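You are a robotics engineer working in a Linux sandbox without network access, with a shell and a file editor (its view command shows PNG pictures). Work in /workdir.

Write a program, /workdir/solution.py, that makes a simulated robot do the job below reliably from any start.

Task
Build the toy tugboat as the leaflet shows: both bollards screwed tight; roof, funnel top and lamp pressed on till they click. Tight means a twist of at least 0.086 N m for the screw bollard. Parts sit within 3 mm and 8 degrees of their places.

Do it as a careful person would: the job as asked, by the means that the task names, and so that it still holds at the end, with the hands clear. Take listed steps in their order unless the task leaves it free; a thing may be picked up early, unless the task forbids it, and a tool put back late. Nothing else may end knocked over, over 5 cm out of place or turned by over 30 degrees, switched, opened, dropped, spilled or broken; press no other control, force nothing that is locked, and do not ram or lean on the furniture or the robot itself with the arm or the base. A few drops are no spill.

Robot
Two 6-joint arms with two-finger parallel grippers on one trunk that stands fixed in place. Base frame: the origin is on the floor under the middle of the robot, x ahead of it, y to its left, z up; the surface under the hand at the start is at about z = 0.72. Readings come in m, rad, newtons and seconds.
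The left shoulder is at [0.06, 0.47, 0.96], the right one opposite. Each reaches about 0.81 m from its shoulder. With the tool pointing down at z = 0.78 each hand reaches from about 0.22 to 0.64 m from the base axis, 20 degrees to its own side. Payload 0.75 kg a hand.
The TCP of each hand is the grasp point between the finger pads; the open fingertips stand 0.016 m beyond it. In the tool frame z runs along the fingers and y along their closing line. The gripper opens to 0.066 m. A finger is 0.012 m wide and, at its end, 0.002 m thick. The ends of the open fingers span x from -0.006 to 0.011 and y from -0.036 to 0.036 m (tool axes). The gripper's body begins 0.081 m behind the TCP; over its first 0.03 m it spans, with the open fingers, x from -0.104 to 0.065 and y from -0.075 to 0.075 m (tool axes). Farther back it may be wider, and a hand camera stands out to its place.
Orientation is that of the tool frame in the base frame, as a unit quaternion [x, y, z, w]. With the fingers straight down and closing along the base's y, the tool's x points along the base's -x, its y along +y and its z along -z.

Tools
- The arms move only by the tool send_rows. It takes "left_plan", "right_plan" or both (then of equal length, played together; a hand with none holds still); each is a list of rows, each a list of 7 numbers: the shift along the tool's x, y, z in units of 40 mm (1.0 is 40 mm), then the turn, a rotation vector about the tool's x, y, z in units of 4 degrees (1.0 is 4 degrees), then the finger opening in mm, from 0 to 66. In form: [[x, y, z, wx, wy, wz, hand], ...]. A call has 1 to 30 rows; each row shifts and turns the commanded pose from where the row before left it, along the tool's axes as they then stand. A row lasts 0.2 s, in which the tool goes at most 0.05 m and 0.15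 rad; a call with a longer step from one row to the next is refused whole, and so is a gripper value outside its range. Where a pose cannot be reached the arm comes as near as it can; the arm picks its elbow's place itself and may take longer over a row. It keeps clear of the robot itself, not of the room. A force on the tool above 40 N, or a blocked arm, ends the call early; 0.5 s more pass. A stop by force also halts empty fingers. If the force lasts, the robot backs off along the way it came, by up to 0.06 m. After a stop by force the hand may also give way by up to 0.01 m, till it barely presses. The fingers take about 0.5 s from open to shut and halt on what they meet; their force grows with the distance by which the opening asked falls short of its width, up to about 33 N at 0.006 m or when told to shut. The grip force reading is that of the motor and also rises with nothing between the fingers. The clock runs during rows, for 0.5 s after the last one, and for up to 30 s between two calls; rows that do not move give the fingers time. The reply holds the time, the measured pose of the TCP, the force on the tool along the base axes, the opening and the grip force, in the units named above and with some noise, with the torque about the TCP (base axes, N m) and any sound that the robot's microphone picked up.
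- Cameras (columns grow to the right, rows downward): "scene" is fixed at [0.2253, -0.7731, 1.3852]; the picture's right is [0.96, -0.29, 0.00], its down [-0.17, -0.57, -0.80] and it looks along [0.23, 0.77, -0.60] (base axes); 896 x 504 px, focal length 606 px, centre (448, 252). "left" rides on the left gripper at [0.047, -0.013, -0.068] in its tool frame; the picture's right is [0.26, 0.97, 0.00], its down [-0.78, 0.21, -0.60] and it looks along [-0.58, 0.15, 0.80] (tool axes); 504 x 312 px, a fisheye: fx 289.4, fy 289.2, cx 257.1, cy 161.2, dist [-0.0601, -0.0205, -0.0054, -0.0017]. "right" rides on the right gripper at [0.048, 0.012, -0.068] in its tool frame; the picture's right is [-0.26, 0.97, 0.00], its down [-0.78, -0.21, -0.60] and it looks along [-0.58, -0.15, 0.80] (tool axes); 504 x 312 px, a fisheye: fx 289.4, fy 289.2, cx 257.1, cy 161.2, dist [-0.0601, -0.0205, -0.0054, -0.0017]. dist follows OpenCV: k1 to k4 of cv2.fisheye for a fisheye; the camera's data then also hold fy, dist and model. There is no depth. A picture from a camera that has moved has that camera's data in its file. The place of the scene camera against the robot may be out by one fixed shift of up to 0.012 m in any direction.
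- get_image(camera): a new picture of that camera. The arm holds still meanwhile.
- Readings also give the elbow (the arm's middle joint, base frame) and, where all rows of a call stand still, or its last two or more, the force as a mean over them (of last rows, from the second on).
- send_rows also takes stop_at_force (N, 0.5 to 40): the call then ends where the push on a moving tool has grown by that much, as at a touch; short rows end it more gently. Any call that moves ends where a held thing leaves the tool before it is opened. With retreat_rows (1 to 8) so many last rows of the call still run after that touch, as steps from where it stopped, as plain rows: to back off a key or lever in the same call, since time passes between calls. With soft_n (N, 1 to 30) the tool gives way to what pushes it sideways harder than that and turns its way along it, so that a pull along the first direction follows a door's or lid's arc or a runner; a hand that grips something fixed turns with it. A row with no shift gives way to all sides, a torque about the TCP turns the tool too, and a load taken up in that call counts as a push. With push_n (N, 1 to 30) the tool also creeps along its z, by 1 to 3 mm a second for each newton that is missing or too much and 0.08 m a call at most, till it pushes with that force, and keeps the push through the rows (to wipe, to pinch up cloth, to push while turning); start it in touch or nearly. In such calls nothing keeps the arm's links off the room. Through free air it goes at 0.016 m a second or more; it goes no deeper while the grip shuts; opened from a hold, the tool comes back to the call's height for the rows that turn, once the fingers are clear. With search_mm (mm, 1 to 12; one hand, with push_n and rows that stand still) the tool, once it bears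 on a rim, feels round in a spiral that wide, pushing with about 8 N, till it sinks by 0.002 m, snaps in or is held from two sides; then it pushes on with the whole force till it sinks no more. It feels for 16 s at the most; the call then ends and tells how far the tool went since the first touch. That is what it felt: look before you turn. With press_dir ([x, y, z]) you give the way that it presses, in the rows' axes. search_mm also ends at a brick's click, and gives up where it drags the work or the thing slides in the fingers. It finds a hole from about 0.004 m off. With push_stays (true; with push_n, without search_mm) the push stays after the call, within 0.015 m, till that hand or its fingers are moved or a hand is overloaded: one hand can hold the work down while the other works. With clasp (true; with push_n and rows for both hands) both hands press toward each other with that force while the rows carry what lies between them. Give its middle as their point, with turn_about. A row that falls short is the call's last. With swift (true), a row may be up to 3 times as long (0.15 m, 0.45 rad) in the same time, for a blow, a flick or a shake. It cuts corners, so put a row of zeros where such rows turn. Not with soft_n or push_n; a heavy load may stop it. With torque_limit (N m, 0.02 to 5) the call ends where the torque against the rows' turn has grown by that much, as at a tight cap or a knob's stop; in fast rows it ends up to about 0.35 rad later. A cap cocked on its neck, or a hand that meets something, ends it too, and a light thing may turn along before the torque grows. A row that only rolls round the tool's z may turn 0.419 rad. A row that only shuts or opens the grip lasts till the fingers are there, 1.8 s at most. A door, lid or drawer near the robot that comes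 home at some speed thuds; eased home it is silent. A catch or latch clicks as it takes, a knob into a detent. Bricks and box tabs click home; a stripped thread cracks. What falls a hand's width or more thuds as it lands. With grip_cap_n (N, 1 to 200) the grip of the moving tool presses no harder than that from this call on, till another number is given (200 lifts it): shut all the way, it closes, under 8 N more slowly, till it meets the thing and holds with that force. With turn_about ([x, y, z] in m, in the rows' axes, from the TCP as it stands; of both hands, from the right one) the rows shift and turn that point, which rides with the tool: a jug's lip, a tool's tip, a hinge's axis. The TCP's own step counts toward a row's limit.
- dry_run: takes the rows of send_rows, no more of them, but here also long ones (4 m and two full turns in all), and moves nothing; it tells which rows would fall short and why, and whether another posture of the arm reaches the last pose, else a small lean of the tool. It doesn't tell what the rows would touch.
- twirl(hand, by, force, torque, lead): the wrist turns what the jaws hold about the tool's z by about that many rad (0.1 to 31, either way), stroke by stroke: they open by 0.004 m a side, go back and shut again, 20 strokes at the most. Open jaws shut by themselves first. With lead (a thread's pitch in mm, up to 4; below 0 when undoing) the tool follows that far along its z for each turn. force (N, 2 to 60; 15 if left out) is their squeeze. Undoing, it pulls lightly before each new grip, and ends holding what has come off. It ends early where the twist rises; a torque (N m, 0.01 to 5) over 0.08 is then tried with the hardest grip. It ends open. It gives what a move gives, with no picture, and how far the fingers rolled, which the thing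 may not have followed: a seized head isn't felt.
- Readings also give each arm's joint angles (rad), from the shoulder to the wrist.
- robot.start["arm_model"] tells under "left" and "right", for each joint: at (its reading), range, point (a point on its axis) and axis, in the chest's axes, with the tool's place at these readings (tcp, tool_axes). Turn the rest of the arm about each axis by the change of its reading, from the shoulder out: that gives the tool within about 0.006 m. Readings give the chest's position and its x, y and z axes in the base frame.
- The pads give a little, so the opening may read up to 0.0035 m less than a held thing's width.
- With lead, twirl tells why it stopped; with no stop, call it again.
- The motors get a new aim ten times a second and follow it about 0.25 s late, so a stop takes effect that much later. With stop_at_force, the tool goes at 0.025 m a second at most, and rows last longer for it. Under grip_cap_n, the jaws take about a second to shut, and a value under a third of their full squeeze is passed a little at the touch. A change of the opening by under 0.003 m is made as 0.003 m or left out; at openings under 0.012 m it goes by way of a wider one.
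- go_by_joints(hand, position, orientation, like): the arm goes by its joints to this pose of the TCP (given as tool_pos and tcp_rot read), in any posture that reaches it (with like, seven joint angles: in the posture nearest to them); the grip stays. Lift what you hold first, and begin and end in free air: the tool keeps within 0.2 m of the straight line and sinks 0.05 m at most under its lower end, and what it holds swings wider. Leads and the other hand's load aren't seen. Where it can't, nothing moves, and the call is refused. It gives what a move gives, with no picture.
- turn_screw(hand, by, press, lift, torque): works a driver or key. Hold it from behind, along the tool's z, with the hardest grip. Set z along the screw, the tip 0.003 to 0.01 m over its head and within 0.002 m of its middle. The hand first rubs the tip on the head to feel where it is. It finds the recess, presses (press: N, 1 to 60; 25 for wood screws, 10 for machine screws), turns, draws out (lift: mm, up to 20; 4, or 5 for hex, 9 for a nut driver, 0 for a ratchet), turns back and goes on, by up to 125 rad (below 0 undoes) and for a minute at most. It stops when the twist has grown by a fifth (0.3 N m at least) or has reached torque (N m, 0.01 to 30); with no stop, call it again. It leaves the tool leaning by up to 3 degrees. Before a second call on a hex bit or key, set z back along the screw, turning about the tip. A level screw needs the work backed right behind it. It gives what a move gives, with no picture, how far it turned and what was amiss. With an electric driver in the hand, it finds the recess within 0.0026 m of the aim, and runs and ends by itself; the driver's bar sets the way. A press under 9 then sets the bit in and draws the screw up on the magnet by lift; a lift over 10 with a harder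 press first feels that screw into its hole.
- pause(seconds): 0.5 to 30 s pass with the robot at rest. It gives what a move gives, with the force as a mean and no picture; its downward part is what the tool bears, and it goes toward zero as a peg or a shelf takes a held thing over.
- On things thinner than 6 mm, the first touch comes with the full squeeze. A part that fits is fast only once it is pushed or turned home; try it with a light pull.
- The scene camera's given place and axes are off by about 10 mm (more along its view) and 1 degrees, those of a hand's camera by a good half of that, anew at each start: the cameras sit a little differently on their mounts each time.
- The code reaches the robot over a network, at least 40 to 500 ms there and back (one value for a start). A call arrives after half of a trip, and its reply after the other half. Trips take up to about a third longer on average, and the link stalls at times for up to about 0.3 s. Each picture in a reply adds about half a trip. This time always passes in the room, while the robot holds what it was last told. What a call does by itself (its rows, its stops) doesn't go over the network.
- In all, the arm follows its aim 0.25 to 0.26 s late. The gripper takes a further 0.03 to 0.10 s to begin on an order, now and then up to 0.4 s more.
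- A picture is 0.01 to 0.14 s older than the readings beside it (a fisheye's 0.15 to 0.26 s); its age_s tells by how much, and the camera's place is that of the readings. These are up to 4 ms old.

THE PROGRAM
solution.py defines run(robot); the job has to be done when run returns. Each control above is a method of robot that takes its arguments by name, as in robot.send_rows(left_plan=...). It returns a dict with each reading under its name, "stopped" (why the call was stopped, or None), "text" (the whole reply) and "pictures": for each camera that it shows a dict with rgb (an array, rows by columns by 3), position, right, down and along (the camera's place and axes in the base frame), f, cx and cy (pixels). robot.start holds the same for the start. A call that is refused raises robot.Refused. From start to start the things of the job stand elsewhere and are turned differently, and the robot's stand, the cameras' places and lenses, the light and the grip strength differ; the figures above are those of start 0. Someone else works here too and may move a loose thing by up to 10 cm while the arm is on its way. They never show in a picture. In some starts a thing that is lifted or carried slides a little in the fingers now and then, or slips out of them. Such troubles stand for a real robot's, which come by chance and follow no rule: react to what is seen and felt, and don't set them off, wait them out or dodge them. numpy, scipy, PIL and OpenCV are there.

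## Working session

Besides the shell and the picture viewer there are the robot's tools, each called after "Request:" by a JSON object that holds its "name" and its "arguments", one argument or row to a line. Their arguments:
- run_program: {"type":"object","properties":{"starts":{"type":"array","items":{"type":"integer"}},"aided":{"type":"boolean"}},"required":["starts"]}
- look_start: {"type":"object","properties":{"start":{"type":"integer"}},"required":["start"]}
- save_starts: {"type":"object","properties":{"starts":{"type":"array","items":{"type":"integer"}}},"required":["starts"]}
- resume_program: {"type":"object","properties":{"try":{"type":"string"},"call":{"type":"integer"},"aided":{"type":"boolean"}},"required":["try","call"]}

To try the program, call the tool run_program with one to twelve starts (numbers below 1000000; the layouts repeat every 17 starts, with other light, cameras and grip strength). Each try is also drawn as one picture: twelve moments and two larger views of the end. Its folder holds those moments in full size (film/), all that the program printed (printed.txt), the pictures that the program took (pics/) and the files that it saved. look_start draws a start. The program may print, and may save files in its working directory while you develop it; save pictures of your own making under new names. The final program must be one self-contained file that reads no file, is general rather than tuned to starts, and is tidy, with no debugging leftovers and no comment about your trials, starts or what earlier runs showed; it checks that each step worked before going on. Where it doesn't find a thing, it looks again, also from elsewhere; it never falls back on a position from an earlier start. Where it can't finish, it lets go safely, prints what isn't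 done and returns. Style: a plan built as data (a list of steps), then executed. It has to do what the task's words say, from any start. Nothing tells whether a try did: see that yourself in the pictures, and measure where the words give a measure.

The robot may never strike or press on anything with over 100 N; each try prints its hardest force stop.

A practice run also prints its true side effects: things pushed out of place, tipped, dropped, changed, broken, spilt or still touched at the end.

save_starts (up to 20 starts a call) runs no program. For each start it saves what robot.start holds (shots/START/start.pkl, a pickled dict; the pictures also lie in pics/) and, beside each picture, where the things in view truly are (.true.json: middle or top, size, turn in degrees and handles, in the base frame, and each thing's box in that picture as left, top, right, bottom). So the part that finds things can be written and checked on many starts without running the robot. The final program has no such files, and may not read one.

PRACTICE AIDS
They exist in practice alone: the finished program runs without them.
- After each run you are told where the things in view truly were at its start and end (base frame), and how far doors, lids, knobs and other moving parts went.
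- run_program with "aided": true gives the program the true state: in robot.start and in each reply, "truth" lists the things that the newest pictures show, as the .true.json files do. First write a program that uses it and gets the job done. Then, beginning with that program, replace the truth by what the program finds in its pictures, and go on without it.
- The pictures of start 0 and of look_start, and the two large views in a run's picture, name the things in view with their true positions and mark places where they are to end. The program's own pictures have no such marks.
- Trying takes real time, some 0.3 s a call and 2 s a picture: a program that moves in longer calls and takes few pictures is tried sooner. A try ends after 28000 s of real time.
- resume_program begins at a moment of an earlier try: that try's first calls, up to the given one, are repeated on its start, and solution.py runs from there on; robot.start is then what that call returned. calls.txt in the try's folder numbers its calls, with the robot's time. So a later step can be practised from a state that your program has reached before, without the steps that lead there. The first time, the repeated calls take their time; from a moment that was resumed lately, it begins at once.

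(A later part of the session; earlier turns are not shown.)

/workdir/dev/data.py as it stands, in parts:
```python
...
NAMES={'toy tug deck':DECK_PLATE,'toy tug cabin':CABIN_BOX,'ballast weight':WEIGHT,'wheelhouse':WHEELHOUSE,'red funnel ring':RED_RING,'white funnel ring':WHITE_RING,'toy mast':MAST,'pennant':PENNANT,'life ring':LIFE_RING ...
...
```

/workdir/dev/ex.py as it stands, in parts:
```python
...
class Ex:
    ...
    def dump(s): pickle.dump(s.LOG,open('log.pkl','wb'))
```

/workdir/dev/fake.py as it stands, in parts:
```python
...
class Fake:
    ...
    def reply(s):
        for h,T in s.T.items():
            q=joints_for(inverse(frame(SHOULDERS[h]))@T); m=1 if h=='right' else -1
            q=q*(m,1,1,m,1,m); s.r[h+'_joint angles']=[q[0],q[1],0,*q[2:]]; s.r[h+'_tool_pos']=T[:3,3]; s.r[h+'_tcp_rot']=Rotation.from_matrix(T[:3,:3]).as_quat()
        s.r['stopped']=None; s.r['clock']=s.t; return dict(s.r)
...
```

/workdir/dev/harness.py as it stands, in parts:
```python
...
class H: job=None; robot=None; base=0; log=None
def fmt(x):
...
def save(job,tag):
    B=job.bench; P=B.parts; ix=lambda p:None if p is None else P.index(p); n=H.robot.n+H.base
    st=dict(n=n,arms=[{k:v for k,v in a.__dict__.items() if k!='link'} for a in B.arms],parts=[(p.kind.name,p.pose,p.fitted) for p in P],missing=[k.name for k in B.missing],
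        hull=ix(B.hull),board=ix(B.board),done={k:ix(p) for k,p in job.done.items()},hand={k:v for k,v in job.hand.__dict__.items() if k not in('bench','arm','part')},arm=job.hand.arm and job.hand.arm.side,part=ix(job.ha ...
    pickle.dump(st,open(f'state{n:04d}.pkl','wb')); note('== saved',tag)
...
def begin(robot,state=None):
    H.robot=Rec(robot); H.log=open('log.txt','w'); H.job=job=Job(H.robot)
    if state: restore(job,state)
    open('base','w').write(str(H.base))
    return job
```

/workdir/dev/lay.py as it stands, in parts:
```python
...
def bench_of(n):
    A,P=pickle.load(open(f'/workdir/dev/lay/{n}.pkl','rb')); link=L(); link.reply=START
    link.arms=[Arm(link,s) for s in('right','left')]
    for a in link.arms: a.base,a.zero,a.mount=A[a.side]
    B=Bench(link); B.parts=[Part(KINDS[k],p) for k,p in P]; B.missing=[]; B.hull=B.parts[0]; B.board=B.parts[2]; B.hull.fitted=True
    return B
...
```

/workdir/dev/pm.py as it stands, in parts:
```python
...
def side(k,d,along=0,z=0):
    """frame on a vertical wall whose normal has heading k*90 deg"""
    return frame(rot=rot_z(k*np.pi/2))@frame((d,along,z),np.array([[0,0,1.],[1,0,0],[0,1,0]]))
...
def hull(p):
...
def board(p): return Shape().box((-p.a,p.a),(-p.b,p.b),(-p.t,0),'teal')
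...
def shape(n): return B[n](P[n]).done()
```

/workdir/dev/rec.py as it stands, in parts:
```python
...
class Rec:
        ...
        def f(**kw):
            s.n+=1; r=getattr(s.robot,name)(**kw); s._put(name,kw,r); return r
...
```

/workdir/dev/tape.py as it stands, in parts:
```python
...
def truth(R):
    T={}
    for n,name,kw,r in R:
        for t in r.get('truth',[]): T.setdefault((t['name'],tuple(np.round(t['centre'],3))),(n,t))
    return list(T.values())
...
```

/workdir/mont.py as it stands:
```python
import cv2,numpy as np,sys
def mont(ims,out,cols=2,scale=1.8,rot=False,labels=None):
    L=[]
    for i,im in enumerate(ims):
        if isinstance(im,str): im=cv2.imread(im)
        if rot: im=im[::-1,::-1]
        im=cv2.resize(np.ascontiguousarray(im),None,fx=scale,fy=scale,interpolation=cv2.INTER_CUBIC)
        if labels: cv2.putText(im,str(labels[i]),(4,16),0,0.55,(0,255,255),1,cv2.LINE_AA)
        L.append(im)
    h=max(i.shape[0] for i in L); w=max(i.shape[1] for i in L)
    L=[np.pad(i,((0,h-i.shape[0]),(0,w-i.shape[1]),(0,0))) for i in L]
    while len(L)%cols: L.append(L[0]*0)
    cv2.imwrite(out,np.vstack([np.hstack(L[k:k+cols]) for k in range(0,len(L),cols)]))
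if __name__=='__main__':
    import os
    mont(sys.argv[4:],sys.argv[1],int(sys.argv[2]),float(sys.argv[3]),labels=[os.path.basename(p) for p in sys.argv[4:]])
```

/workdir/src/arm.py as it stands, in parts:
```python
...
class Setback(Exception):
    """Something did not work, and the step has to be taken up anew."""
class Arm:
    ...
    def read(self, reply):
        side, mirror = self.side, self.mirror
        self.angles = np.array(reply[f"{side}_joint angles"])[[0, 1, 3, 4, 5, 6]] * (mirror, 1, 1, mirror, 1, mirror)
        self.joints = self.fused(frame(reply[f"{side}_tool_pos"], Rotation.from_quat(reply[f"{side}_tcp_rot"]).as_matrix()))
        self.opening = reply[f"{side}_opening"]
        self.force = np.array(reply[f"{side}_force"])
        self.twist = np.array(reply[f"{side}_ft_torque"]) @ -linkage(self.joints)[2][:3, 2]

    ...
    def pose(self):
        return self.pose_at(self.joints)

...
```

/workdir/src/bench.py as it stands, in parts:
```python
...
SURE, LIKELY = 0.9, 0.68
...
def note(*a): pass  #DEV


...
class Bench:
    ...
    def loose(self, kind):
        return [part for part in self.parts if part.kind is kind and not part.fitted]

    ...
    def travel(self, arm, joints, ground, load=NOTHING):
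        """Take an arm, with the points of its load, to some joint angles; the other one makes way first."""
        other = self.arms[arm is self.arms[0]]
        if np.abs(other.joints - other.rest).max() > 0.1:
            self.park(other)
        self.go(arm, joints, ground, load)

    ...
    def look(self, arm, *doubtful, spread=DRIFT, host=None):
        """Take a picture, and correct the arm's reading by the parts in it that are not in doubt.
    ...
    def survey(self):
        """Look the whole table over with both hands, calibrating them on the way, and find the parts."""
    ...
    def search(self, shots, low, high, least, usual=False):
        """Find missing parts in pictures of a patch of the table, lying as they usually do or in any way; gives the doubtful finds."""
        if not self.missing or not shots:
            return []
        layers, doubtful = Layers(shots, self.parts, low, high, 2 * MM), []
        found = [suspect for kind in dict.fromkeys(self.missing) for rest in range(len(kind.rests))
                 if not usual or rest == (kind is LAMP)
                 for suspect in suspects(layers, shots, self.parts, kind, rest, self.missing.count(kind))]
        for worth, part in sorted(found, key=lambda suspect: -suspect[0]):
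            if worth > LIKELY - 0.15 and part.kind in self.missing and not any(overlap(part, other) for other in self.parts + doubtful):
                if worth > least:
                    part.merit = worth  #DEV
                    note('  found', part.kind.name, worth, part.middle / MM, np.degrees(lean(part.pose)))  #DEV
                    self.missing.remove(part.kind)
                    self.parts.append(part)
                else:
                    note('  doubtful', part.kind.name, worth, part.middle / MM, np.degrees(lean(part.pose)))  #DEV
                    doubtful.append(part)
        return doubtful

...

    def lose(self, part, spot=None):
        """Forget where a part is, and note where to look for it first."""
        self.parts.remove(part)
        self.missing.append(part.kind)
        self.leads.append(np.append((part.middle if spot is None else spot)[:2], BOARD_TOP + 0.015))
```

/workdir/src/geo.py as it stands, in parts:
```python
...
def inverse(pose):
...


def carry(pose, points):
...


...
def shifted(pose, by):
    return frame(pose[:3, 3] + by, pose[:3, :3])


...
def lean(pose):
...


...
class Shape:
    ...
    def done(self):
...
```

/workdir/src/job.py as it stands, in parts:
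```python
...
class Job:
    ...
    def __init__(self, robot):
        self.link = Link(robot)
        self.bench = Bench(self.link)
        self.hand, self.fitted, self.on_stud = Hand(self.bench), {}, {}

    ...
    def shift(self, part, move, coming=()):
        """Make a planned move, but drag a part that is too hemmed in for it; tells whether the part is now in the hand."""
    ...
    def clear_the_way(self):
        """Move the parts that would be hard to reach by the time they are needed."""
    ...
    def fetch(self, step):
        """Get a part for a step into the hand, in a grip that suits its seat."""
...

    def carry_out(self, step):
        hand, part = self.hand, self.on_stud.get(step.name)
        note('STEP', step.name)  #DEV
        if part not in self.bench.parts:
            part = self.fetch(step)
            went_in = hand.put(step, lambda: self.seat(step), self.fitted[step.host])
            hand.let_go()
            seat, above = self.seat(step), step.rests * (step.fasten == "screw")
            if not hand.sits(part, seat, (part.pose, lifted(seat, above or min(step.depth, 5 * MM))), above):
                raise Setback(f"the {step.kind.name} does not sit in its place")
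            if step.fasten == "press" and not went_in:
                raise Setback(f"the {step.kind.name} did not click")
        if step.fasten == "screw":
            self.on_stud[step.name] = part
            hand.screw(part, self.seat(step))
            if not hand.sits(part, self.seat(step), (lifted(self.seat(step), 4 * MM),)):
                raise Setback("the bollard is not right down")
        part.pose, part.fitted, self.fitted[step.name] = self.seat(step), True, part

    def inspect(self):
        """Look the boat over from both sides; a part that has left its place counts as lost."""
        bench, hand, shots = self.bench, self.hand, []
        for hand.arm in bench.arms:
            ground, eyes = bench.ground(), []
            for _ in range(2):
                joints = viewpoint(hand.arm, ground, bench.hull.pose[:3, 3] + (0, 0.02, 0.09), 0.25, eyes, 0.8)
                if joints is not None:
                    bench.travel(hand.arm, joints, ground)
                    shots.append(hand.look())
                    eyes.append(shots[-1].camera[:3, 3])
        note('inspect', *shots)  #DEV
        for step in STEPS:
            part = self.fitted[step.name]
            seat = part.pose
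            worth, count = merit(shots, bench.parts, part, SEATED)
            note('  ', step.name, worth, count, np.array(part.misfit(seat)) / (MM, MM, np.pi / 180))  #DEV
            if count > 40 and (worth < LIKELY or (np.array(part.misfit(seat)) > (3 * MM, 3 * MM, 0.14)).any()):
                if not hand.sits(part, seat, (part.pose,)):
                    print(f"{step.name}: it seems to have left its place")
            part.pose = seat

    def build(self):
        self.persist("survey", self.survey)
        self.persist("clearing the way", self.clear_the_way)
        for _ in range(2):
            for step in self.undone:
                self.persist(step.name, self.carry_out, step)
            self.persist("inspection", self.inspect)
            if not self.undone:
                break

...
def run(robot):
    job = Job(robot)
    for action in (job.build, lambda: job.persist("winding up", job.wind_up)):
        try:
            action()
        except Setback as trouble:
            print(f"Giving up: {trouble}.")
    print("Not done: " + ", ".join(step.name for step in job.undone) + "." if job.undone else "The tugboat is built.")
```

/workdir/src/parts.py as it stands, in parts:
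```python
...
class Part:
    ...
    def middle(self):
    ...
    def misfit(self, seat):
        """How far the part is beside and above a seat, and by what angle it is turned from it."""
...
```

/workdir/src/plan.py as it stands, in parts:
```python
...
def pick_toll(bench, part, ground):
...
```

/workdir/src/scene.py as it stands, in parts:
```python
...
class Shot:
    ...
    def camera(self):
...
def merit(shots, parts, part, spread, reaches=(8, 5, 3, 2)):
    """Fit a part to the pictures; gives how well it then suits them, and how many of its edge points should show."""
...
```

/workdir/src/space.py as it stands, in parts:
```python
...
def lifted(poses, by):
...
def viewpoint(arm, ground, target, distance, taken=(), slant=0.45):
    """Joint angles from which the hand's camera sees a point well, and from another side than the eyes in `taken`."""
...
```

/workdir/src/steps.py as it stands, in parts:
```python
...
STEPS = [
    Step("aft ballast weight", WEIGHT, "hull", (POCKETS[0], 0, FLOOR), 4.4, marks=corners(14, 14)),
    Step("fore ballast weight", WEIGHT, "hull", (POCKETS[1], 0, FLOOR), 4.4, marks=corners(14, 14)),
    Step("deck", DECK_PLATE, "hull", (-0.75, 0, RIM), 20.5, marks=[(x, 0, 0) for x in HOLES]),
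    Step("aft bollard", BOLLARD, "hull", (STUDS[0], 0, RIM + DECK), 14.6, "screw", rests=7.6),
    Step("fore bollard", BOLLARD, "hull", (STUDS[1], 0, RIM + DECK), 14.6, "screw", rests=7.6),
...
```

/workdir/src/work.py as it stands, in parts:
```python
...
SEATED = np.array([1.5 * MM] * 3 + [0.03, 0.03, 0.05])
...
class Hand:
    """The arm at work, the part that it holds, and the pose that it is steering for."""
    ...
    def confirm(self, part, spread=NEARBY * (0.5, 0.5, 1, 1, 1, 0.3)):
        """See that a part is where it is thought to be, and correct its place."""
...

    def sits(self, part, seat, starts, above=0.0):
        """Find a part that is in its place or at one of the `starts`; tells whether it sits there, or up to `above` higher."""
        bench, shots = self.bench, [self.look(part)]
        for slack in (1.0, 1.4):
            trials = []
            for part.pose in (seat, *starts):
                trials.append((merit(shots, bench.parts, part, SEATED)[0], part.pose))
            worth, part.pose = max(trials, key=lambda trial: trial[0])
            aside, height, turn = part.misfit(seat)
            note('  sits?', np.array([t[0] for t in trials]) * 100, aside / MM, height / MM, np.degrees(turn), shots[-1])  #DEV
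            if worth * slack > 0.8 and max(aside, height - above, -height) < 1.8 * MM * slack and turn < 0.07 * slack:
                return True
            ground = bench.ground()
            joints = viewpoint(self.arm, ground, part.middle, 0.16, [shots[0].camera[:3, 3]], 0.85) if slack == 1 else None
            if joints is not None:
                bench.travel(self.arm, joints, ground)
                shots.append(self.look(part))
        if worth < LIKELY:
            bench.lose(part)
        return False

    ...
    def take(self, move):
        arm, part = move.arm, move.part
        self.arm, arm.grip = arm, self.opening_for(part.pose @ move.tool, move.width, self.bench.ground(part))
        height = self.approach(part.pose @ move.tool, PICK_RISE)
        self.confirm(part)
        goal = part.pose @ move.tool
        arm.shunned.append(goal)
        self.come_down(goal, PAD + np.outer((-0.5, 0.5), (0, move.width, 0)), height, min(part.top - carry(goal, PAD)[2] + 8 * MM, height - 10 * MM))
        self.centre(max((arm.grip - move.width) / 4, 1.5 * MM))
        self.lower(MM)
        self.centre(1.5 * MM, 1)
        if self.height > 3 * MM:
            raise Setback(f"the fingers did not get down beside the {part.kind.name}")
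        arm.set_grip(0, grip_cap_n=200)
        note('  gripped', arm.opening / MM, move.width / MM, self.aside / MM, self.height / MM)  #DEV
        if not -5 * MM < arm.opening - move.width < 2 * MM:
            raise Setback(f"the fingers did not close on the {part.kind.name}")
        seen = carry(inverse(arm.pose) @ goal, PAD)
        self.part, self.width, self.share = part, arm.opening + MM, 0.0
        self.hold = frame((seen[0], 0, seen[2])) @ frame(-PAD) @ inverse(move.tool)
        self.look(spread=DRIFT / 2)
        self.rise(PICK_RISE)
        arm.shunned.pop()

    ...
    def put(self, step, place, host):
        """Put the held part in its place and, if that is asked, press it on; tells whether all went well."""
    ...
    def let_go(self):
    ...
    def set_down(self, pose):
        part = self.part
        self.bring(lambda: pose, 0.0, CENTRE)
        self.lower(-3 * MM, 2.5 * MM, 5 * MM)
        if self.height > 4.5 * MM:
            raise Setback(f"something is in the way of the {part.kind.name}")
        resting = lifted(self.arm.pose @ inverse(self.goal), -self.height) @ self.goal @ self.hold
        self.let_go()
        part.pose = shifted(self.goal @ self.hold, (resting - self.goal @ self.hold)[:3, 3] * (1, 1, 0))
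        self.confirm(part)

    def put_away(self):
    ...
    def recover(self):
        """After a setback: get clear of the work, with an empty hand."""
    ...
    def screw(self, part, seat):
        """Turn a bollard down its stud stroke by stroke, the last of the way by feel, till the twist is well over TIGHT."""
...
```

```bash
cd /workdir; cat solution.py; for f in harness replay tape rec data lay t24 t36 t41 fake draw calls; do echo "#### $f"; cat dev/$f.py; done; cat m.sh; ls runs | tail -40; ls dev/lay; df -h . | tail -1
```

```text
import sys; sys.path[:0]=['/workdir/src','/workdir/dev']
from harness import *
def run(robot):
    job=begin(robot); B=job.bench
    q=B.survey(); job.done['hull']=B.hull
    note('survey',np.median(q),'missing',[k.name for k in B.missing],B.hull.pose[:2,3]*1000,min(getattr(p,'merit',9) for p in B.parts))
    save(job,'survey')
#### harness
"""dev harness: logging, overlays and state pickles"""
import sys; sys.path[:0]=['/workdir/src','/workdir/dev','/workdir']
import work,pickle,time,os,traceback
from work import *
from rec import Rec
from draw import overlay
np.set_printoptions(linewidth=250,suppress=True,legacy='1.25',precision=2)
U=np.array([MM]*3+[np.pi/180]*3)
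KINDS={k.name:k for k in KIT+[HULL,DECK_PLATE,BOARD]}
class H: job=None; robot=None; base=0; log=None
def fmt(x):
    if isinstance(x,Shot):
        n=H.robot.n+H.base; B=H.job.bench
        cv2.imwrite(f'o{n:04d}.jpg',overlay(x.picture,x.camera,[(p.shape,p.pose) for p in B.parts]+x.hand(),reach=2,spacing=3.0)); 
        pickle.dump(dict(side=x.arm.side,camera=x.camera,mount=x.arm.mount,opening=x.opening,parts=[(p.kind.name,p.pose) for p in B.parts]),open(f'o{n:04d}.pkl','wb'))
        return f'o{n:04d}'
    if isinstance(x,np.ndarray): return '['+' '.join(f'{v:.1f}' for v in (x/U if x.shape==(6,) else x.ravel()))+']'
    if isinstance(x,tuple): return '/'.join(fmt(v) for v in x)
    if isinstance(x,(float,np.floating)): return f'{x:.2f}'
    return str(x)
def note(*a):
    H.log.write(f'{H.robot.n+H.base:4d} '+' '.join(fmt(x) for x in a)+'\n'); H.log.flush()
for m in list(sys.modules.values()):
    if getattr(m,'__file__',None) and '/workdir/src' in m.__file__: m.note=note
def save(job,tag):
    B=job.bench; P=B.parts; ix=lambda p:None if p is None else P.index(p); n=H.robot.n+H.base
    st=dict(n=n,arms=[{k:v for k,v in a.__dict__.items() if k!='link'} for a in B.arms],parts=[(p.kind.name,p.pose,p.fitted) for p in P],missing=[k.name for k in B.missing],
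        hull=ix(B.hull),board=ix(B.board),done={k:ix(p) for k,p in job.done.items()},hand={k:v for k,v in job.hand.__dict__.items() if k not in('bench','arm','part')},arm=job.hand.arm and job.hand.arm.side,part=ix(job.hand.part))
    pickle.dump(st,open(f'state{n:04d}.pkl','wb')); note('== saved',tag)
def restore(job,path):
    st=pickle.load(open(path,'rb')); B=job.bench; H.base=st['n']
    for a,d in zip(B.arms,st['arms']): a.__dict__.update(d)
    B.parts=[Part(KINDS[k],p) for k,p,f in st['parts']]
    for p,x in zip(B.parts,st['parts']): p.fitted=x[2]
    g=lambda i:None if i is None else B.parts[i]
    B.missing=[KINDS[k] for k in st['missing']]; B.hull,B.board=g(st['hull']),g(st['board']); job.done={k:g(i) for k,i in st['done'].items()}
    job.hand.__dict__.update(st['hand']); job.hand.part=g(st['part']); job.hand.arm=st['arm'] and [a for a in B.arms if a.side==st['arm']][0]
def begin(robot,state=None):
    H.robot=Rec(robot); H.log=open('log.txt','w'); H.job=job=Job(H.robot)
    if state: restore(job,state)
    open('base','w').write(str(H.base))
    return job
#### replay
"""rebuild a logged look offline"""
from harness import *
from rec import records
import glob,json
from mont import mont
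class L: pass
if os.path.exists('/workdir/v/a.png'): os.remove('/workdir/v/a.png')
def run_of(r): return os.path.basename(sorted(glob.glob(f'/workdir/runs/{r}*'))[0])
_c={}
def look_of(run,n):
    run=run_of(run)
    if run not in _c:
        R=records(run); base=int(open(f'/workdir/runs/{run}/log.txt').readline().split()[0]) if not os.path.exists(f'/workdir/runs/{run}/base') else int(open(f'/workdir/runs/{run}/base').read())
        fs=sorted(f for f in glob.glob(f'/workdir/runs/{run}/pics/*.png') if not os.path.basename(f).startswith('000'))
        G=[(k+base,kw,r) for k,name,kw,r in R if name=='get_image']
        fs=fs[len(fs)-len(G):]
        _c[run]=R,{k:(f,kw,r) for (k,kw,r),f in zip(G,fs)}
    R,G=_c[run]; f,kw,r=G[n]; st=pickle.load(open(f'/workdir/runs/{run}/o{n:04d}.pkl','rb'))
    d=dict(r['pictures'][kw['camera']]); d['rgb']=cv2.imread(f)[...,::-1]
    link=L(); link.reply=R[0][3]; a=Arm(link,st['side']); a.mount=st['mount']; a.opening=st['opening']
    shot=Shot(a,Picture(d)); shot.slack=shot.slack@inverse(shot.camera)@st['camera']
    shot.extra=st
    return shot,[Part(KINDS[k],p) for k,p in st['parts']]
def show(shot,parts,reach=2): return overlay(shot.picture,shot.camera,[(p.shape,p.pose) for p in parts]+shot.hand(),reach=reach,spacing=3.0)
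def held_of(shot,parts):
    T=shot.camera@inverse(shot.arm.mount); return T,min(parts,key=lambda p:np.linalg.norm(p.middle-carry(T,PAD)))
#### tape
"""feed the pictures of a recorded survey to the present code"""
from harness import *
from rec import records
from mont import mont
import glob,bench
def run_of(r): return os.path.basename(sorted(glob.glob(f'/workdir/runs/{r}*'))[0])
class L: pass
def survey(run,hook=None):
    run=run_of(run); R=[r for r in records(run) if r[1]!='note']
    fs=sorted(f for f in glob.glob(f'/workdir/runs/{run}/pics/*.png') if not os.path.basename(f).startswith('000'))
    G=[(R[i-1][3] if R[i-1][1]!='get_image' else R[i-2][3],kw,r) for i,(k,name,kw,r) in enumerate(R) if name=='get_image']
    fs=fs[len(fs)-len(G):]; it=iter(zip(G,fs))
    link=L(); link.reply=R[0][3]; link.arms=[Arm(link,s) for s in('right','left')]
    B=Bench(link); B.log=[]
    B.travel=lambda *a:None; B.climb=lambda *a:None
    def photo(a):
        (prev,kw,r),f=next(it); assert kw['camera']==a.side; a.read(prev)
        d=dict(r['pictures'][a.side]); d['rgb']=cv2.imread(f)[...,::-1]; p=Picture(d); p.file=f
        a.joints=a.fused(p.given@inverse(a.nominal_mount)); return p
    for a in link.arms: a.photograph=lambda a=a:photo(a); a.set_grip=lambda *a:None
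    real=B.search
    def search(shots,lo,hi): B.all=shots; return real(shots,lo,hi)
    B.search=search
    B.q=B.survey(); return B,R
def truth(R):
    T={}
    for n,name,kw,r in R:
        for t in r.get('truth',[]): T.setdefault((t['name'],tuple(np.round(t['centre'],3))),(n,t))
    return list(T.values())
def show(shots,parts,cols=3,scale=0.5):
    mont([overlay(s.picture,s.camera,[(p.shape,p.pose) for p in parts]+s.hand(),reach=2) for s in shots],'/workdir/v/a.png',cols,scale,labels=[s.picture.file[-13:] for s in shots])
#### rec
import pickle,numpy as np,os
class Rec:
    """records calls; rgb is left to the run's pics folder"""
    def __init__(s,robot):
        s.robot=robot; s.start=robot.start; s.Refused=robot.Refused; s.n=0; s.f=open('rec.pkl','wb'); s._put('start',{},robot.start)
    def _put(s,name,kw,r):
        r=dict(r)
        if 'pictures' in r: r['pictures']={c:{k:v for k,v in p.items() if k!='rgb'} for c,p in r['pictures'].items()}
        pickle.dump((s.n,name,kw,r),s.f); s.f.flush()
    def note(s,*a): pickle.dump((s.n,'note',a,{}),s.f); s.f.flush()
    def __getattr__(s,name):
        def f(**kw):
            s.n+=1; r=getattr(s.robot,name)(**kw); s._put(name,kw,r); return r
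        return f
def records(run):
    out=[]
    with open(f'/workdir/runs/{run}/rec.pkl','rb') as f:
        while True:
            try: out.append(pickle.load(f))
            except Exception: return out
#### data
import sys; sys.path[:0]=['/workdir/src','/workdir/dev','/workdir']
from steps import *
from rec import records
from mont import mont
from draw import overlay
import glob,json,pickle,time
np.set_printoptions(linewidth=200,suppress=True,legacy='1.25',precision=2)
U=np.array([MM]*3+[np.pi/180]*3)
class L: pass
def load(run):
    R=records(run); link=L(); link.reply=R[0][3]
    arms={s:Arm(link,s) for s in('right','left')}
    files=sorted(f for f in glob.glob(f'/workdir/runs/{run}/pics/*.png') if '/000_' not in f)
    shots=[]; k=0
    for n,name,kw,r in R:
        if name=='get_image': last=dict(r['pictures'][kw['camera']]); last['rgb']=cv2.imread(files[k])[:,:,::-1]; assert kw['camera'] in files[k]; k+=1
        if name=='note' and kw[0]=='pic':
            a=arms[kw[1]]; a.joints,a.opening=kw[3],kw[4]; s=Shot(a,Picture(last)); s.tag=kw[2]; s.file=files[k-1]; shots.append(s)
    T={}
    for n,name,kw,r in R:
        for t in r.get('truth',[]): T[t['name'],tuple(t['centre'])]=t
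    return arms,shots,list(T.values())
RUNS=['010_start4']+[f'011_start{n}' for n in (0,1,2,5,6,7,10,11,12,15)]
def show(shots,parts,cols=3,scale=0.55,out='/workdir/v/a.png',**k):
    mont([overlay(s.picture,s.camera,[(p.shape,p.pose) for p in parts]+s.hand(),reach=2,**k) for s in shots],out,cols,scale,labels=[s.file[-13:] for s in shots])
NAMES={'toy tug deck':DECK_PLATE,'toy tug cabin':CABIN_BOX,'ballast weight':WEIGHT,'wheelhouse':WHEELHOUSE,'red funnel ring':RED_RING,'white funnel ring':WHITE_RING,'toy mast':MAST,'pennant':PENNANT,'life ring':LIFE_RING,'toy barrel':BARREL,'paddle wheel':WHEEL,'screw bollard':BOLLARD,'wheelhouse roof':ROOF_PLATE}
def truth_parts(T):
    P=[]
    for t in T:
        k=NAMES.get(t['name'])
        if k is None: continue
        pose=frame((*t['centre'][:2],BOARD_TOP),rot_z(np.radians(t['yaw'])))@k.rests[0]
        if k is PENNANT: pose=pose@frame((0.0125,0,0),rot_z(np.pi))
        P.append(Part(k,pose))
    return P
KINDS={k.name:k for k in KIT+[HULL,DECK_PLATE,BOARD]}
def loadcal(run):
    arms,shots,T=load(run); A,S,P=pickle.load(open(f'/workdir/runs/{run}/cal.pkl','rb'))
    for k,a in arms.items(): a.base,a.zero,a.mount=A[k]
    for s,x in zip(shots,S): s.slack=x
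    return arms,shots,[Part(KINDS[n],p) for n,p in P]
#### lay
"""all 17 layouts as light pickles, for offline planning"""
from harness import *
import glob
class L: pass
START=pickle.load(open('/workdir/shots/0/start.pkl','rb')); START.pop('pictures',None)
def bench_of(n):
    A,P=pickle.load(open(f'/workdir/dev/lay/{n}.pkl','rb')); link=L(); link.reply=START
    link.arms=[Arm(link,s) for s in('right','left')]
    for a in link.arms: a.base,a.zero,a.mount=A[a.side]
    B=Bench(link); B.parts=[Part(KINDS[k],p) for k,p in P]; B.missing=[]; B.hull=B.parts[0]; B.board=B.parts[2]; B.hull.fitted=True
    return B
if __name__=='__main__':
    os.makedirs('lay',exist_ok=True)
    for f in glob.glob('/workdir/runs/01[01]_start*/cal.pkl'):
        A,S,P=pickle.load(open(f,'rb')); pickle.dump((A,P),open(f"lay/{f.split('start')[1].split('/')[0]}.pkl",'wb'))
    for f in glob.glob('/workdir/runs/024_start*/state0056.pkl'):
        st=pickle.load(open(f,'rb')); pickle.dump(({a['side']:(a['base'],a['zero'],a['mount']) for a in st['arms']},[(k,p) for k,p,_ in st['parts']]),open(f"lay/{f.split('start')[1].split('/')[0]}.pkl",'wb'))
    for n in range(17):
        B=bench_of(n); inv=inverse(B.hull.pose)
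        print(n,len(B.parts),np.round(B.hull.pose[:2,3],3).tolist(),[(p.kind.name,*np.round(carry(inv,p.middle)[:2]*1000).astype(int).tolist()) for p in B.parts[3:] if abs(carry(inv,p.middle)[0])<0.17 and carry(inv,p.middle)[1]>0])
#### t24
from lay import *
def desc(m):
    T=m.part.pose@m.tool; return f'{m.arm.side[0]}{np.degrees(np.arctan2(-T[2,0],-T[2,2])):.0f}({m.toll:.0f})'+('*' if m.width!=m.part.kind.pinches[0].width else '')
for n in (range(17) if len(sys.argv)<2 else map(int,sys.argv[1:])):
    B=bench_of(n); done={'hull':B.hull}; out=[]; t=time.time(); coming=[]
    for st in STEPS:
        seat=done[st.host].pose@st.offset
        for p in B.parts:
            if p.kind is st.kind and coming and st.kind is not WEIGHT:
                m=plan_move(B,p,seat,st.depth+0.015,coming)
                if m: out.append('EARLY '+p.kind.name+desc(m)); p.pose=m.relay
        done[st.name]=Part(st.kind,seat); coming.append(done[st.name])
    for st in STEPS:
        seat=done[st.host].pose@st.offset; s=st.name.split()[-1][:5]+':'
        for _ in range(3):
            m=min((plan_move(B,p,seat,st.depth+0.015) for p in B.parts if p.kind is st.kind and not p.fitted),key=lambda m:m.toll)
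            if not np.isfinite(m.toll): s+='NONE'; break
            s+=desc(m)
            if m.relay is None: break
            m.part.pose=m.relay
        m.part.pose=seat; m.part.fitted=True; done[st.name]=m.part
        if m.toll>4.5 or len(s)>16: out.append(s)
    print(n,B.hull.pose[:2,3],round(time.time()-t),' '.join(out),flush=True)
#### t36
from tape import *
t=time.time(); B,R=survey('024_start'+sys.argv[1]); print(time.time()-t, np.round(B.q,2))
for p in B.parts[3:]: print(p.kind.name,np.round(p.middle,3),round(p.merit,2),round(np.degrees(lean(p.pose))),end='; ')
print()
for n,t in truth(R): print(n,t['name'],t['centre'],end='; ')
pt=np.array([float(x) for x in sys.argv[2:5]])
show(nearest(B.all,pt,6),B.parts)
#### t41
from tape import *
from data import NAMES
for n in sys.argv[1:]:
    B,R=survey('024_start'+n); print(n,np.round(np.sort(B.q)[[0,1,2,12]],2),[(p.kind.name,round(p.merit,2)) for p in B.parts[3:] if p.merit<1.0])
    D=[]
    for k,t in truth(R):
        kind=NAMES.get(t['name'])
        if kind in(None,PENNANT): continue
        d=min(((p.middle[:2]-t['centre'][:2]) for p in B.parts if p.kind is kind),key=np.linalg.norm); D.append(d*1000)
    D=np.array(D); m=np.median(D,0); print('  offset',m,'resid',np.round(np.sort(np.linalg.norm(D-m,axis=1))[-3:],1))
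    lamp=[p for p in B.parts if p.kind is LAMP][0]; near=nearest(B.all,lamp.middle,5); p0=lamp.pose
    for turn in (0,np.pi):
        lamp.pose=spun(p0,turn,carry(p0,LAMP.shape.middle)); co=around(B.parts,lamp)
        print('  lamp',round(np.degrees(lean(lamp.pose))),np.round(fit(near,co,[lamp],NEARBY,(8,5,3,2)),2),round(agreement(near,co,lamp),2),end='')
    print()
    if n=='8': p=min(B.parts[3:],key=lambda p:p.merit); show(nearest(B.all,p.middle,3),B.parts)
#### fake
"""kinematic stand-in for the robot, for dry tests"""
import sys; sys.path[:0]=['/workdir/src','/workdir/dev']
from arm import *
import pickle,json,glob
class Fake:
    class Refused(Exception): pass
    def __init__(s,n):
        s.start=pickle.load(open(f'/workdir/shots/{n}/start.pkl','rb')); s.r=dict(s.start); s.t=0
        s.start['truth']=json.load(open(f'/workdir/shots/{n}/pics/000_scene.true.json'))['things']
        s.T={h:frame(s.r[h+'_tool_pos'],Rotation.from_quat(s.r[h+'_tcp_rot']).as_matrix()) for h in('left','right')}
    def reply(s):
        for h,T in s.T.items():
            q=joints_for(inverse(frame(SHOULDERS[h]))@T); m=1 if h=='right' else -1
            q=q*(m,1,1,m,1,m); s.r[h+'_joint angles']=[q[0],q[1],0,*q[2:]]; s.r[h+'_tool_pos']=T[:3,3]; s.r[h+'_tcp_rot']=Rotation.from_matrix(T[:3,:3]).as_quat()
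        s.r['stopped']=None; s.r['clock']=s.t; return dict(s.r)
    def go_by_joints(s,hand,position,orientation,like):
        s.T[hand]=frame(position,Rotation.from_quat(orientation).as_matrix()); return s.reply()
    def send_rows(s,**k):
        for h in s.T:
            for r in k.get(h+'_plan',[]): s.T[h]=s.T[h]@nudge(np.r_[np.array(r[:3])*0.04,np.radians(r[3:6])*4]); s.r[h+'_opening']=r[6]*MM; s.t+=0.2
        s.t+=0.7; return s.reply()
    def get_image(s,camera):
        T=s.T[camera]; print(camera,round(s.t,1),T[:3,3].round(3),'tilt',round(np.degrees(np.pi-lean(T))),np.round(s.r[camera+'_joint angles'],2))
        C=T@nudge(np.array(MOUNTS[camera])); return {'pictures':{camera:{**s.start['pictures'][camera],'position':C[:3,3],'right':C[:3,0],'down':C[:3,1],'along':C[:3,2]}}}
#### draw
from vis import *
def overlay(pic,camera,bodies,wanted=None,scale=2,reach=None,spacing=2.0,guard=None):
    im=cv2.resize(np.ascontiguousarray(np.clip(pic.soft,0,255).astype(np.uint8)[:,:,::-1]),None,fx=scale,fy=scale,interpolation=cv2.INTER_CUBIC)
    if wanted is None: wanted=range(len(bodies))
    for e in expected_edges(pic,camera,bodies,wanted,spacing,guard):
        if reach: match_edges(pic,e,reach)
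        for i,p in enumerate(e.pixels):
            q=((p+0.5)*scale-0.5)
            col=(0,255,0)
            if reach: col=(0,0,255) if e.weight[i]==0 else (0,255,0) if abs(e.offset[i])<0.7 else (255,0,255)
            x,y=int(round(q[0])),int(round(q[1]))
            im[y,x]=col
            if scale>=3: im[y:y+2,x:x+2]=col
    return im
def synth(pic,camera,bodies):
    u,v=np.meshgrid(np.arange(pic.size[0]),np.arange(pic.size[1]))
    d,o,c,_=render(camera,bodies,pic.rays(np.c_[u.ravel(),v.ravel()]))
    return np.clip(c,0,255).reshape(pic.size[1],pic.size[0],3).astype(np.uint8)[:,:,::-1]
def ortho(pic,camera,T,xr,yr,res):
    """view of plane z=0 of frame T; image right = +x, up = +y"""
    xs=np.arange(xr[0],xr[1],res); ys=np.arange(yr[1],yr[0],-res)
    X,Y=np.meshgrid(xs,ys); P=np.stack([X,Y,0*X],-1)
    px=pic.project(carry(inverse(camera)@T,P)).astype(np.float32)
    return cv2.remap(np.clip(pic.soft,0,255).astype(np.uint8)[:,:,::-1].copy(),px,None,cv2.INTER_CUBIC)
def grid(im,xr,yr,res,step=0.01):
    im=im.copy()
    for x in np.arange(np.ceil(xr[0]/step)*step,xr[1],step):
        u=int(round((x-xr[0])/res)); cv2.putText(im,str(int(round(x*1000))),(u-10,12),0,0.35,(0,255,255),1)
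        for y in np.arange(np.ceil(yr[0]/step)*step,yr[1],step):
            v=int(round((yr[1]-y)/res)); cv2.drawMarker(im,(u,v),(255,255,0),cv2.MARKER_CROSS,3)
    for y in np.arange(np.ceil(yr[0]/step)*step,yr[1],step):
        cv2.putText(im,str(int(round(y*1000))),(0,int(round((yr[1]-y)/res))+4),0,0.35,(0,255,255),1)
    return im
#### calls
import sys; from rec import *; import glob,numpy as np
run=os.path.basename(sorted(glob.glob(f'/workdir/runs/{sys.argv[1]}*'))[0]); base=int(open(f'/workdir/runs/{run}/base').read()); lo,hi=int(sys.argv[2]),int(sys.argv[3])
for n,name,kw,r in records(run):
    if lo<=n+base<=hi and name!='note':
        s='left' if 'left_plan' in kw or kw.get('hand')=='left' or kw.get('camera')=='left' else 'right'
        if name=='get_image': p=r['pictures'][kw['camera']]; print(n+base,name,np.round(p['position'],4),p.get('age_s')); continue
        rows=np.array(kw.get(s+'_plan',[[0]*7]))
        ex={k:v for k,v in r.items() if not k.startswith(('left_','right_','chest','pictures','text','truth','clock','stopped','left j','right j'))}
        print(n+base,name,s,len(rows),np.round(rows[:,:3].sum(0)*40,1),rows[-1,6].round(1),{k:v for k,v in kw.items() if 'plan' not in k and k not in('position','orientation','like','hand','press_dir')},r['clock'],r[s+'_tool_pos'],r[s+'_opening'],r[s+'_force'],r[s+'_ft_torque'],r['stopped'],ex or '')
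#!/bin/bash
# m.sh RUN cols scale n...
r=$(ls -d /workdir/runs/$1* | head -1); c=$2; s=$3; shift 3; f=""; for n in "$@"; do f="$f $r/o$(printf %04d $n).jpg"; done
python3 /workdir/mont.py /workdir/v/a.png $c $s $f
007_start3
007_start8
008_start3
008_start8
010_start4
011_start0
011_start1
011_start10
011_start11
011_start12
011_start15
011_start2
011_start5
011_start6
011_start7
012_start2
013_start2
014_start2
015_start2
016_start2
017_start2
018_start2
019_start2
020_start2
021_start2
022_start2
023_start0
023_start1
023_start2
023_start3
023_start4
023_start5
023_start6
023_start7
024_start13
024_start14
024_start16
024_start3
024_start8
024_start9
0.pkl
1.pkl
10.pkl
11.pkl
12.pkl
13.pkl
14.pkl
15.pkl
16.pkl
2.pkl
3.pkl
4.pkl
5.pkl
6.pkl
7.pkl
8.pkl
9.pkl
/dev/vda        252G  2.1G   80G   3% /
```

```bash
cd /workdir; python3 - <<'E'
import re
p='src/work.py'; s=open(p).read()
a=s.index("        resting = lifted(self.arm.pose @ inverse(self.goal)"); b=s.index("        self.confirm(part)\n\n    def put_away")
s=s[:a]+'''        self.let_go()
        resting = self.goal @ self.hold
        part.pose = shifted(resting, (part.middle - carry(resting, part.shape.middle)) * (1, 1, 0))
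'''+s[b:]
open(p,'w').write(s)

p='src/job.py'; s=open(p).read()
s=s.replace("self.hand, self.fitted, self.on_stud = Hand(self.bench), {}, {}","self.hand, self.fitted, self.astray = Hand(self.bench), {}, []")
a=s.index("    def carry_out(self, step):"); b=s.index("    def inspect(self):")
s=s[:a]+'''    def sits(self, part, step, *starts):
        """Look whether a part is in its seat; one that has yet to be screwed down may be on its way there."""
        seat, above = self.seat(step), step.rests * (step.fasten == "screw")
        return self.hand.sits(part, seat, (*starts, lifted(seat, above or min(step.depth, 5 * MM))), above)

    def in_place(self, step):
        """The part that an earlier attempt has left in the seat or let fall into it, if there is one."""
        bench, seat = self.bench, self.seat(step)
        if step.kind in bench.missing and any(np.linalg.norm((lead - seat[:3, 3])[:2]) < 0.04 for lead in bench.leads):
            bench.add(Part(step.kind, seat))
        for part in bench.loose(step.kind):
            if part.misfit(seat)[0] < 4 * MM:
                self.hand.face(part)
                if self.sits(part, step, part.pose) and step.fasten != "press":
                    return part

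    def carry_out(self, step):
        note('STEP', step.name)  #DEV
        hand, part = self.hand, self.in_place(step)
        if not part:
            part = self.fetch(step)
            went_in = hand.put(step, lambda: self.seat(step), self.fitted[step.host])
            hand.let_go()
            if not self.sits(part, step, part.pose):
                raise Setback(f"the {step.kind.name} does not sit in its place")
            if step.fasten == "press" and not went_in:
                raise Setback(f"the {step.kind.name} did not click")
        if step.fasten == "screw":
            hand.screw(part, self.seat(step))
            if not hand.sits(part, self.seat(step), (lifted(self.seat(step), 4 * MM),)):
                raise Setback("the bollard is not right down")
        part.pose, part.fitted, self.fitted[step.name] = self.seat(step), True, part

'''+s[b:]
a=s.index("        for step in STEPS:\n            part = self.fitted[step.name]"); b=s.index("    def build(self):")
s=s[:a]+'''        self.astray = []
        for step in STEPS:
            part = self.fitted[step.name]
            seat = part.pose
            worth, count = merit(shots, bench.parts, part, SEATED)
            note('  ', step.name, worth, count, np.array(part.misfit(seat)) / (MM, MM, np.pi / 180))  #DEV
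            if count > 40 and (worth < LIKELY or (np.array(part.misfit(seat)) > (3 * MM, 3 * MM, 0.14)).any()):
                hand.face(part)
                if not hand.sits(part, seat, (part.pose,)):
                    self.astray.append(step)
            part.pose = seat

'''+s[b:]
s=s.replace('''    print("Not done: " + ", ".join(step.name for step in job.undone) + "." if job.undone else "The tugboat is built.")''',
'''    faults = [step.name for step in STEPS if step in job.undone + job.astray]
    print(f"Not done: {', '.join(faults)}." if faults else "The tugboat is built.")''')
open(p,'w').write(s)

p='src/work.py'; s=open(p).read()
s=s.replace('''            ground = bench.ground()
            joints = viewpoint(self.arm, ground, part.middle, 0.16, [shots[0].camera[:3, 3]], 0.85) if slack == 1 else None
            if joints is not None:
                bench.travel(self.arm, joints, ground)
                shots.append(self.look(part))
''','''            if slack == 1 and self.face(part, shots[0].camera[:3, 3]):
                shots.append(self.look(part))
''')
s=s.replace('''    def sits(self, part, seat''','''    def face(self, part, *eyes):
        """Bring a camera before a part, from another side than some eyes; tells whether one can get there."""
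        ground = self.bench.ground()
        for arm in (self.arm, *self.bench.arms):
            joints = arm and viewpoint(arm, ground, part.middle, max(0.16, 1.5 * part.shape.radius), eyes, 0.85)
            if joints is not None:
                self.arm = arm
                self.bench.travel(arm, joints, ground)
                return True
        return False

    def sits(self, part, seat''')
open(p,'w').write(s)

p='src/bench.py'; s=open(p).read()
s=s.replace('''                    self.missing.remove(part.kind)
                    self.parts.append(part)
''','''                    self.add(part)
''')
s=s.replace('''    def lose(self, part''','''    def add(self, part):
        self.missing.remove(part.kind)
        self.parts.append(part)

    def lose(self, part''')
open(p,'w').write(s)

p='dev/harness.py'; s=open(p).read()
s=s.replace("import work,pickle","import job as jobmod,pickle").replace("from work import *","from job import *")
s=s.replace("done={k:ix(p) for k,p in job.done.items()}","leads=B.leads,done={k:ix(p) for k,p in job.fitted.items() if p in P}").replace("job.done={k:g(i)","B.leads=st.get('leads',[]); job.fitted={k:g(i)")
s=s.replace("    if isinstance(x,tuple):","    if isinstance(x,list): return '['+','.join(fmt(v) for v in x)+']'\n    if isinstance(x,tuple):")
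s=s.replace("H.log.write(f'{H.robot.n+H.base:4d} '+","H.log and H.log.write(f'{H.robot.n+H.base:4d} '+").replace("+'\\n'); H.log.flush()","+'\\n'); H.log and H.log.flush()")
s+='''def dev_run(robot,skip=(),limit=100,state=None,until=None):
    """the real job, but a failed step does not end it"""
    job=begin(robot,state); H.robot.limit=time.time()+limit*60; t0=time.time()
    STEPS[:]=[s for s in STEPS if not any(k in s.name for k in skip)]
    if until: del STEPS[[s.name for s in STEPS].index(until)+1:]
    real=job.persist; bad=[]
    def persist(name,action,*a):
        if state and name in('survey','clearing the way'): return
        if a and a[0].host not in job.fitted or name in bad: return
        if name=='inspection': STEPS[:]=[s for s in STEPS if s.name in job.fitted]
        try: real(name,action,*a)
        except Exception as e:
            note('!!!! FAILED',name,str(e) if isinstance(e,Setback) else traceback.format_exc()); print('FAILED',name,repr(e)[:200]); bad.append(name)
            if name=='survey' or len(bad)>4: raise TimeUp()
            try: job.hand.recover()
            except Exception: note('!!!! recover',traceback.format_exc()); raise TimeUp()
        note('time',name,round(job.link.reply['clock']),'real',round(time.time()-t0),'cpu',round(time.process_time())); save(job,name)
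    job.persist=persist
    try: job.build(); persist('winding up',job.wind_up)
    except TimeUp: print('TIME UP')
    print('undone',[s.name for s in job.undone],'astray',[s.name for s in job.astray])
'''
s=s.replace("from rec import Rec","from rec import Rec,TimeUp")
open(p,'w').write(s)
p='dev/rec.py'; s=open(p).read()
s=s.replace("import pickle,numpy as np,os\n","import pickle,numpy as np,os,time\nclass TimeUp(BaseException): pass\n")
s=s.replace("s.n=0;","s.n=0; s.limit=1e18;").replace("        def f(**kw):\n","        def f(**kw):\n            if time.time()>s.limit or os.path.exists('/workdir/STOP'): raise TimeUp()\n")
open(p,'w').write(s)
p='dev/tape.py'; s=open(p).read()
s=s.replace("def search(shots,lo,hi): B.all=shots; return real(shots,lo,hi)","def search(shots,*a): B.all=shots; return real(shots,*a)")
s=s.replace("B.q=B.survey()","B.check=lambda d:setattr(B,'doubtful',d); B.seek=lambda **k:None; B.survey(); B.q=B.quality")
open(p,'w').write(s)
p='dev/lay.py'; s=open(p).read()
s=s.replace("B.hull.fitted=True","B.hull.fitted=B.board.fitted=True")
open(p,'w').write(s)
E
cd dev; cat > t42.py <<'E'
from tape import *
from data import NAMES
for n in sys.argv[1:]:
    t=time.time(); B,R=survey('024_start'+n); print(n,round(time.time()-t),np.round(np.sort(B.q)[[0,1,2,12]],2),[(p.kind.name,round(p.merit,2)) for p in B.parts[3:] if p.merit<1.0],'missing',[k.name for k in B.missing],[(p.kind.name,p.middle.round(3)) for p in B.doubtful])
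    D=[]
    for k,t in truth(R):
        kind=NAMES.get(t['name'])
        if kind in(None,PENNANT) or kind in B.missing: continue
        d=min(((p.middle[:2]-t['centre'][:2]) for p in B.parts if p.kind is kind),key=np.linalg.norm); D.append(d*1000)
    D=np.array(D); m=np.median(D,0); print('  offset',m,'resid',np.round(np.sort(np.linalg.norm(D-m,axis=1))[-3:],1),flush=True)
    if n=='13' and not B.missing: pickle.dump(({a.side:(a.base,a.zero,a.mount) for a in B.arms},[(p.kind.name,p.pose) for p in B.parts]),open('lay/13.pkl','wb'))
E
(python3 t42.py 13 14 16 > /tmp/a.txt 2>&1 &  python3 t42.py 3 8 9 > /tmp/b.txt 2>&1; wait); cat /tmp/a.txt /tmp/b.txt
```

```text
13 38 [0.73 0.75 0.76 0.84] [] missing [] []
  offset [-3.36  1.92] resid [1.8 2.  2.2]
14 35 [0.71 0.72 0.72 0.79] [] missing [] []
  offset [2.74 1.8 ] resid [2.3 2.5 2.6]
16 34 [0.73 0.76 0.77 0.86] [] missing [] []
  offset [2.62 0.33] resid [0.6 0.7 0.8]
3 40 [0.75 0.76 0.76 0.82] [('life ring', 0.91)] missing [] []
  offset [2.27 0.78] resid [2.4 2.5 3.1]
8 42 [0.72 0.76 0.76 0.83] [('life ring', 1.0), ('barrel', 0.97)] missing ['life ring'] [('life ring', array([0.27, 0.28, 0.73]))]
  offset [-7.62  3.43] resid [1.9 2.  2.2]
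9 32 [0.76 0.77 0.77 0.83] [('cabin', 0.98), ('life ring', 0.98)] missing [] []
  offset [ 1.08 -0.19] resid [0.7 0.9 1. ]
```

```bash
cd /workdir/dev; cat > t24.py <<'E'
"""dry plan of whole layouts with a hand that teleports the parts"""
from lay import *
class Tele:
    def __init__(s,B,out): s.B,s.out,s.part=B,out,None
    def drag(s,part,arm,tool,shift): s.out.append(f'DRAG {part.kind.name} {arm.side[0]}{np.degrees(np.pi-lean(tool)):.0f} {(shift[:2]*1000).round()}'); part.pose=shifted(part.pose,shift)
    def take(s,m):
        T=m.part.pose@m.tool; s.part=m.part
        s.last=f'{m.part.kind.name}:{m.arm.side[0]}{np.degrees(np.arctan2(-T[2,0],-T[2,2])):.0f}({m.toll:.0f})'+('*' if m.width!=m.part.kind.pinches[0].width else '')
        if m.toll>5 or m.relay is not None: s.out.append(s.last+'>'*(m.relay is not None))
    def set_down(s,pose): s.part.pose=pose; s.part=None
for n in (range(17) if len(sys.argv)<2 else map(int,sys.argv[1:])):
    B=bench_of(n); out=[]; t=time.time(); J=Job.__new__(Job); J.bench=B; J.fitted={'hull':B.hull}; J.hand=Tele(B,out)
    J.clear_the_way(); out.append(f'|{time.time()-t:.0f}s|')
    for st in STEPS:
        try: p=J.fetch(st)
        except Setback as e: out.append('FAIL '+str(e)); p=B.loose(st.kind)[0]
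        p.pose=J.seat(st); p.fitted=True; J.fitted[st.name]=p; J.hand.part=None
    print(n,B.hull.pose[:2,3].round(2),round(time.time()-t),'; '.join(out),flush=True)
E
(python3 t24.py 0 1 2 3 4 5 6 7 8 > /tmp/a.txt 2>&1 &  python3 t24.py 9 10 11 12 13 14 15 16 > /tmp/b.txt 2>&1; wait); cat /tmp/a.txt /tmp/b.txt
```

```text
0 [ 0.56 -0.08] 19 |5s|; ballast weight:l15(10)>; bollard:l0(8)>; barrel:l-0(7)>; cabin:r-25(12)>
1 [0.51 0.02] 19 |5s|; cabin:r0(8)>; pennant:r15(12)>
2 [0.46 0.07] 15 |5s|; pennant:r-40(12)
3 [0.51 0.02] 17 |5s|; pennant:r0(10)>
4 [0.56 0.02] 15 |5s|; ballast weight:l-40(5); bollard:l45(5); cabin:r40(8)*
5 [ 0.46 -0.13] 19 DRAG ballast weight l35 [11. 64.]; |7s|; ballast weight:l-25(11)>; bollard:l0(8)>
6 [0.51 0.07] 21 DRAG red funnel ring l35 [  0. 125.]; DRAG funnel top r40 [-11. -64.]; |9s|; cabin:r-15(8)>; wheelhouse:r-45(6)*
7 [ 0.46 -0.13] 18 |5s|; ballast weight:l-0(8)>; bollard:l-5(8)>; barrel:l10(7)>
8 [ 0.5  -0.07] 17 |5s|; ballast weight:l-0(8)>; bollard:r40(6); barrel:r50(6); lamp:r-0(10)>
9 [0.51 0.02] 15 |5s|; cabin:r35(7)*
10 [ 0.51 -0.03] 16 |5s|; ballast weight:l45(8); bollard:l0(8)>
11 [ 0.51 -0.13] 17 |5s|; ballast weight:l0(8)>; ballast weight:l20(11)>; bollard:l0(8)>; wheelhouse:r-10(13)*>
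12 [ 0.57 -0.03] 24 |10s|; ballast weight:l10(11)>; deck:r35(9); bollard:l-0(8)>; barrel:l0(8)>; cabin:r25(12)>; FAIL there is no way to grip the funnel top
13 [0.46 0.02] 23 DRAG red funnel ring r35 [ -0. -80.]; |8s|; pennant:r-25(9)>; lamp:r-30(18)*>
14 [ 0.56 -0.08] 18 |5s|; ballast weight:l0(17)>; ballast weight:r40(10); ballast weight:l30(21)>; ballast weight:r40(10); bollard:l0(8)>; barrel:l5(7)>; lamp:r30(5)
15 [ 0.46 -0.03] 19 DRAG red funnel ring l30 [  0. 110.]; |8s|
16 [0.51 0.02] 34 |22s|; FAIL there is no way to grip the red funnel ring
```

```bash
cd /workdir/dev; cat > t43.py <<'E'
from lay import *
from mont import mont
def top(B):
    im=np.full((500,900,3),200,np.uint8)
    faces=[(carry(p.pose,p.shape.vertices)[q],c) for p in B.parts for q,c,n in zip(p.shape.quads,p.shape.colours,p.shape.normals) if n@p.pose[2,:3]>0.02]
    for f,c in sorted(faces,key=lambda f:f[0][:,2].max()):
        px=np.c_[450-f[:,1]*1000,670-f[:,0]*1000].round().astype(np.int32); cv2.fillConvexPoly(im,px,[int(v) for v in c[::-1]]); 
    for x in range(200,700,100): cv2.putText(im,str(x),(0,670-x),0,0.4,(0,0,0))
    for y in range(-400,500,100): cv2.putText(im,str(y),(440-y,495),0,0.4,(0,0,0))
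    return im
if __name__=='__main__':
    ims=[top(bench_of(int(n))) for n in sys.argv[1:]]
    mont(ims,'/workdir/v/a.png',1,0.9,labels=sys.argv[1:])
    for n,kind in((12,FUNNEL_TOP),(16,RED_RING)):
        B=bench_of(n)
        for p in B.loose(kind): print(n,p.middle.round(3),carry(inverse(B.hull.pose),p.middle).round(3),carry(inverse(B.board.pose),p.middle).round(3),pick_toll(B,p,B.ground(p)))
E
python3 t43.py 12 16
```

```text
12 [ 0.66 -0.07  0.74] [0.04 0.09 0.01] [0.06 0.15 0.01] inf
16 [ 0.61 -0.03  0.73] [0.05 0.1  0.01] [0.07 0.16 0.01] inf
16 [ 0.41 -0.22  0.73] [ 0.24 -0.1   0.01] [ 0.26 -0.04  0.01] 0.20006072705577677
```

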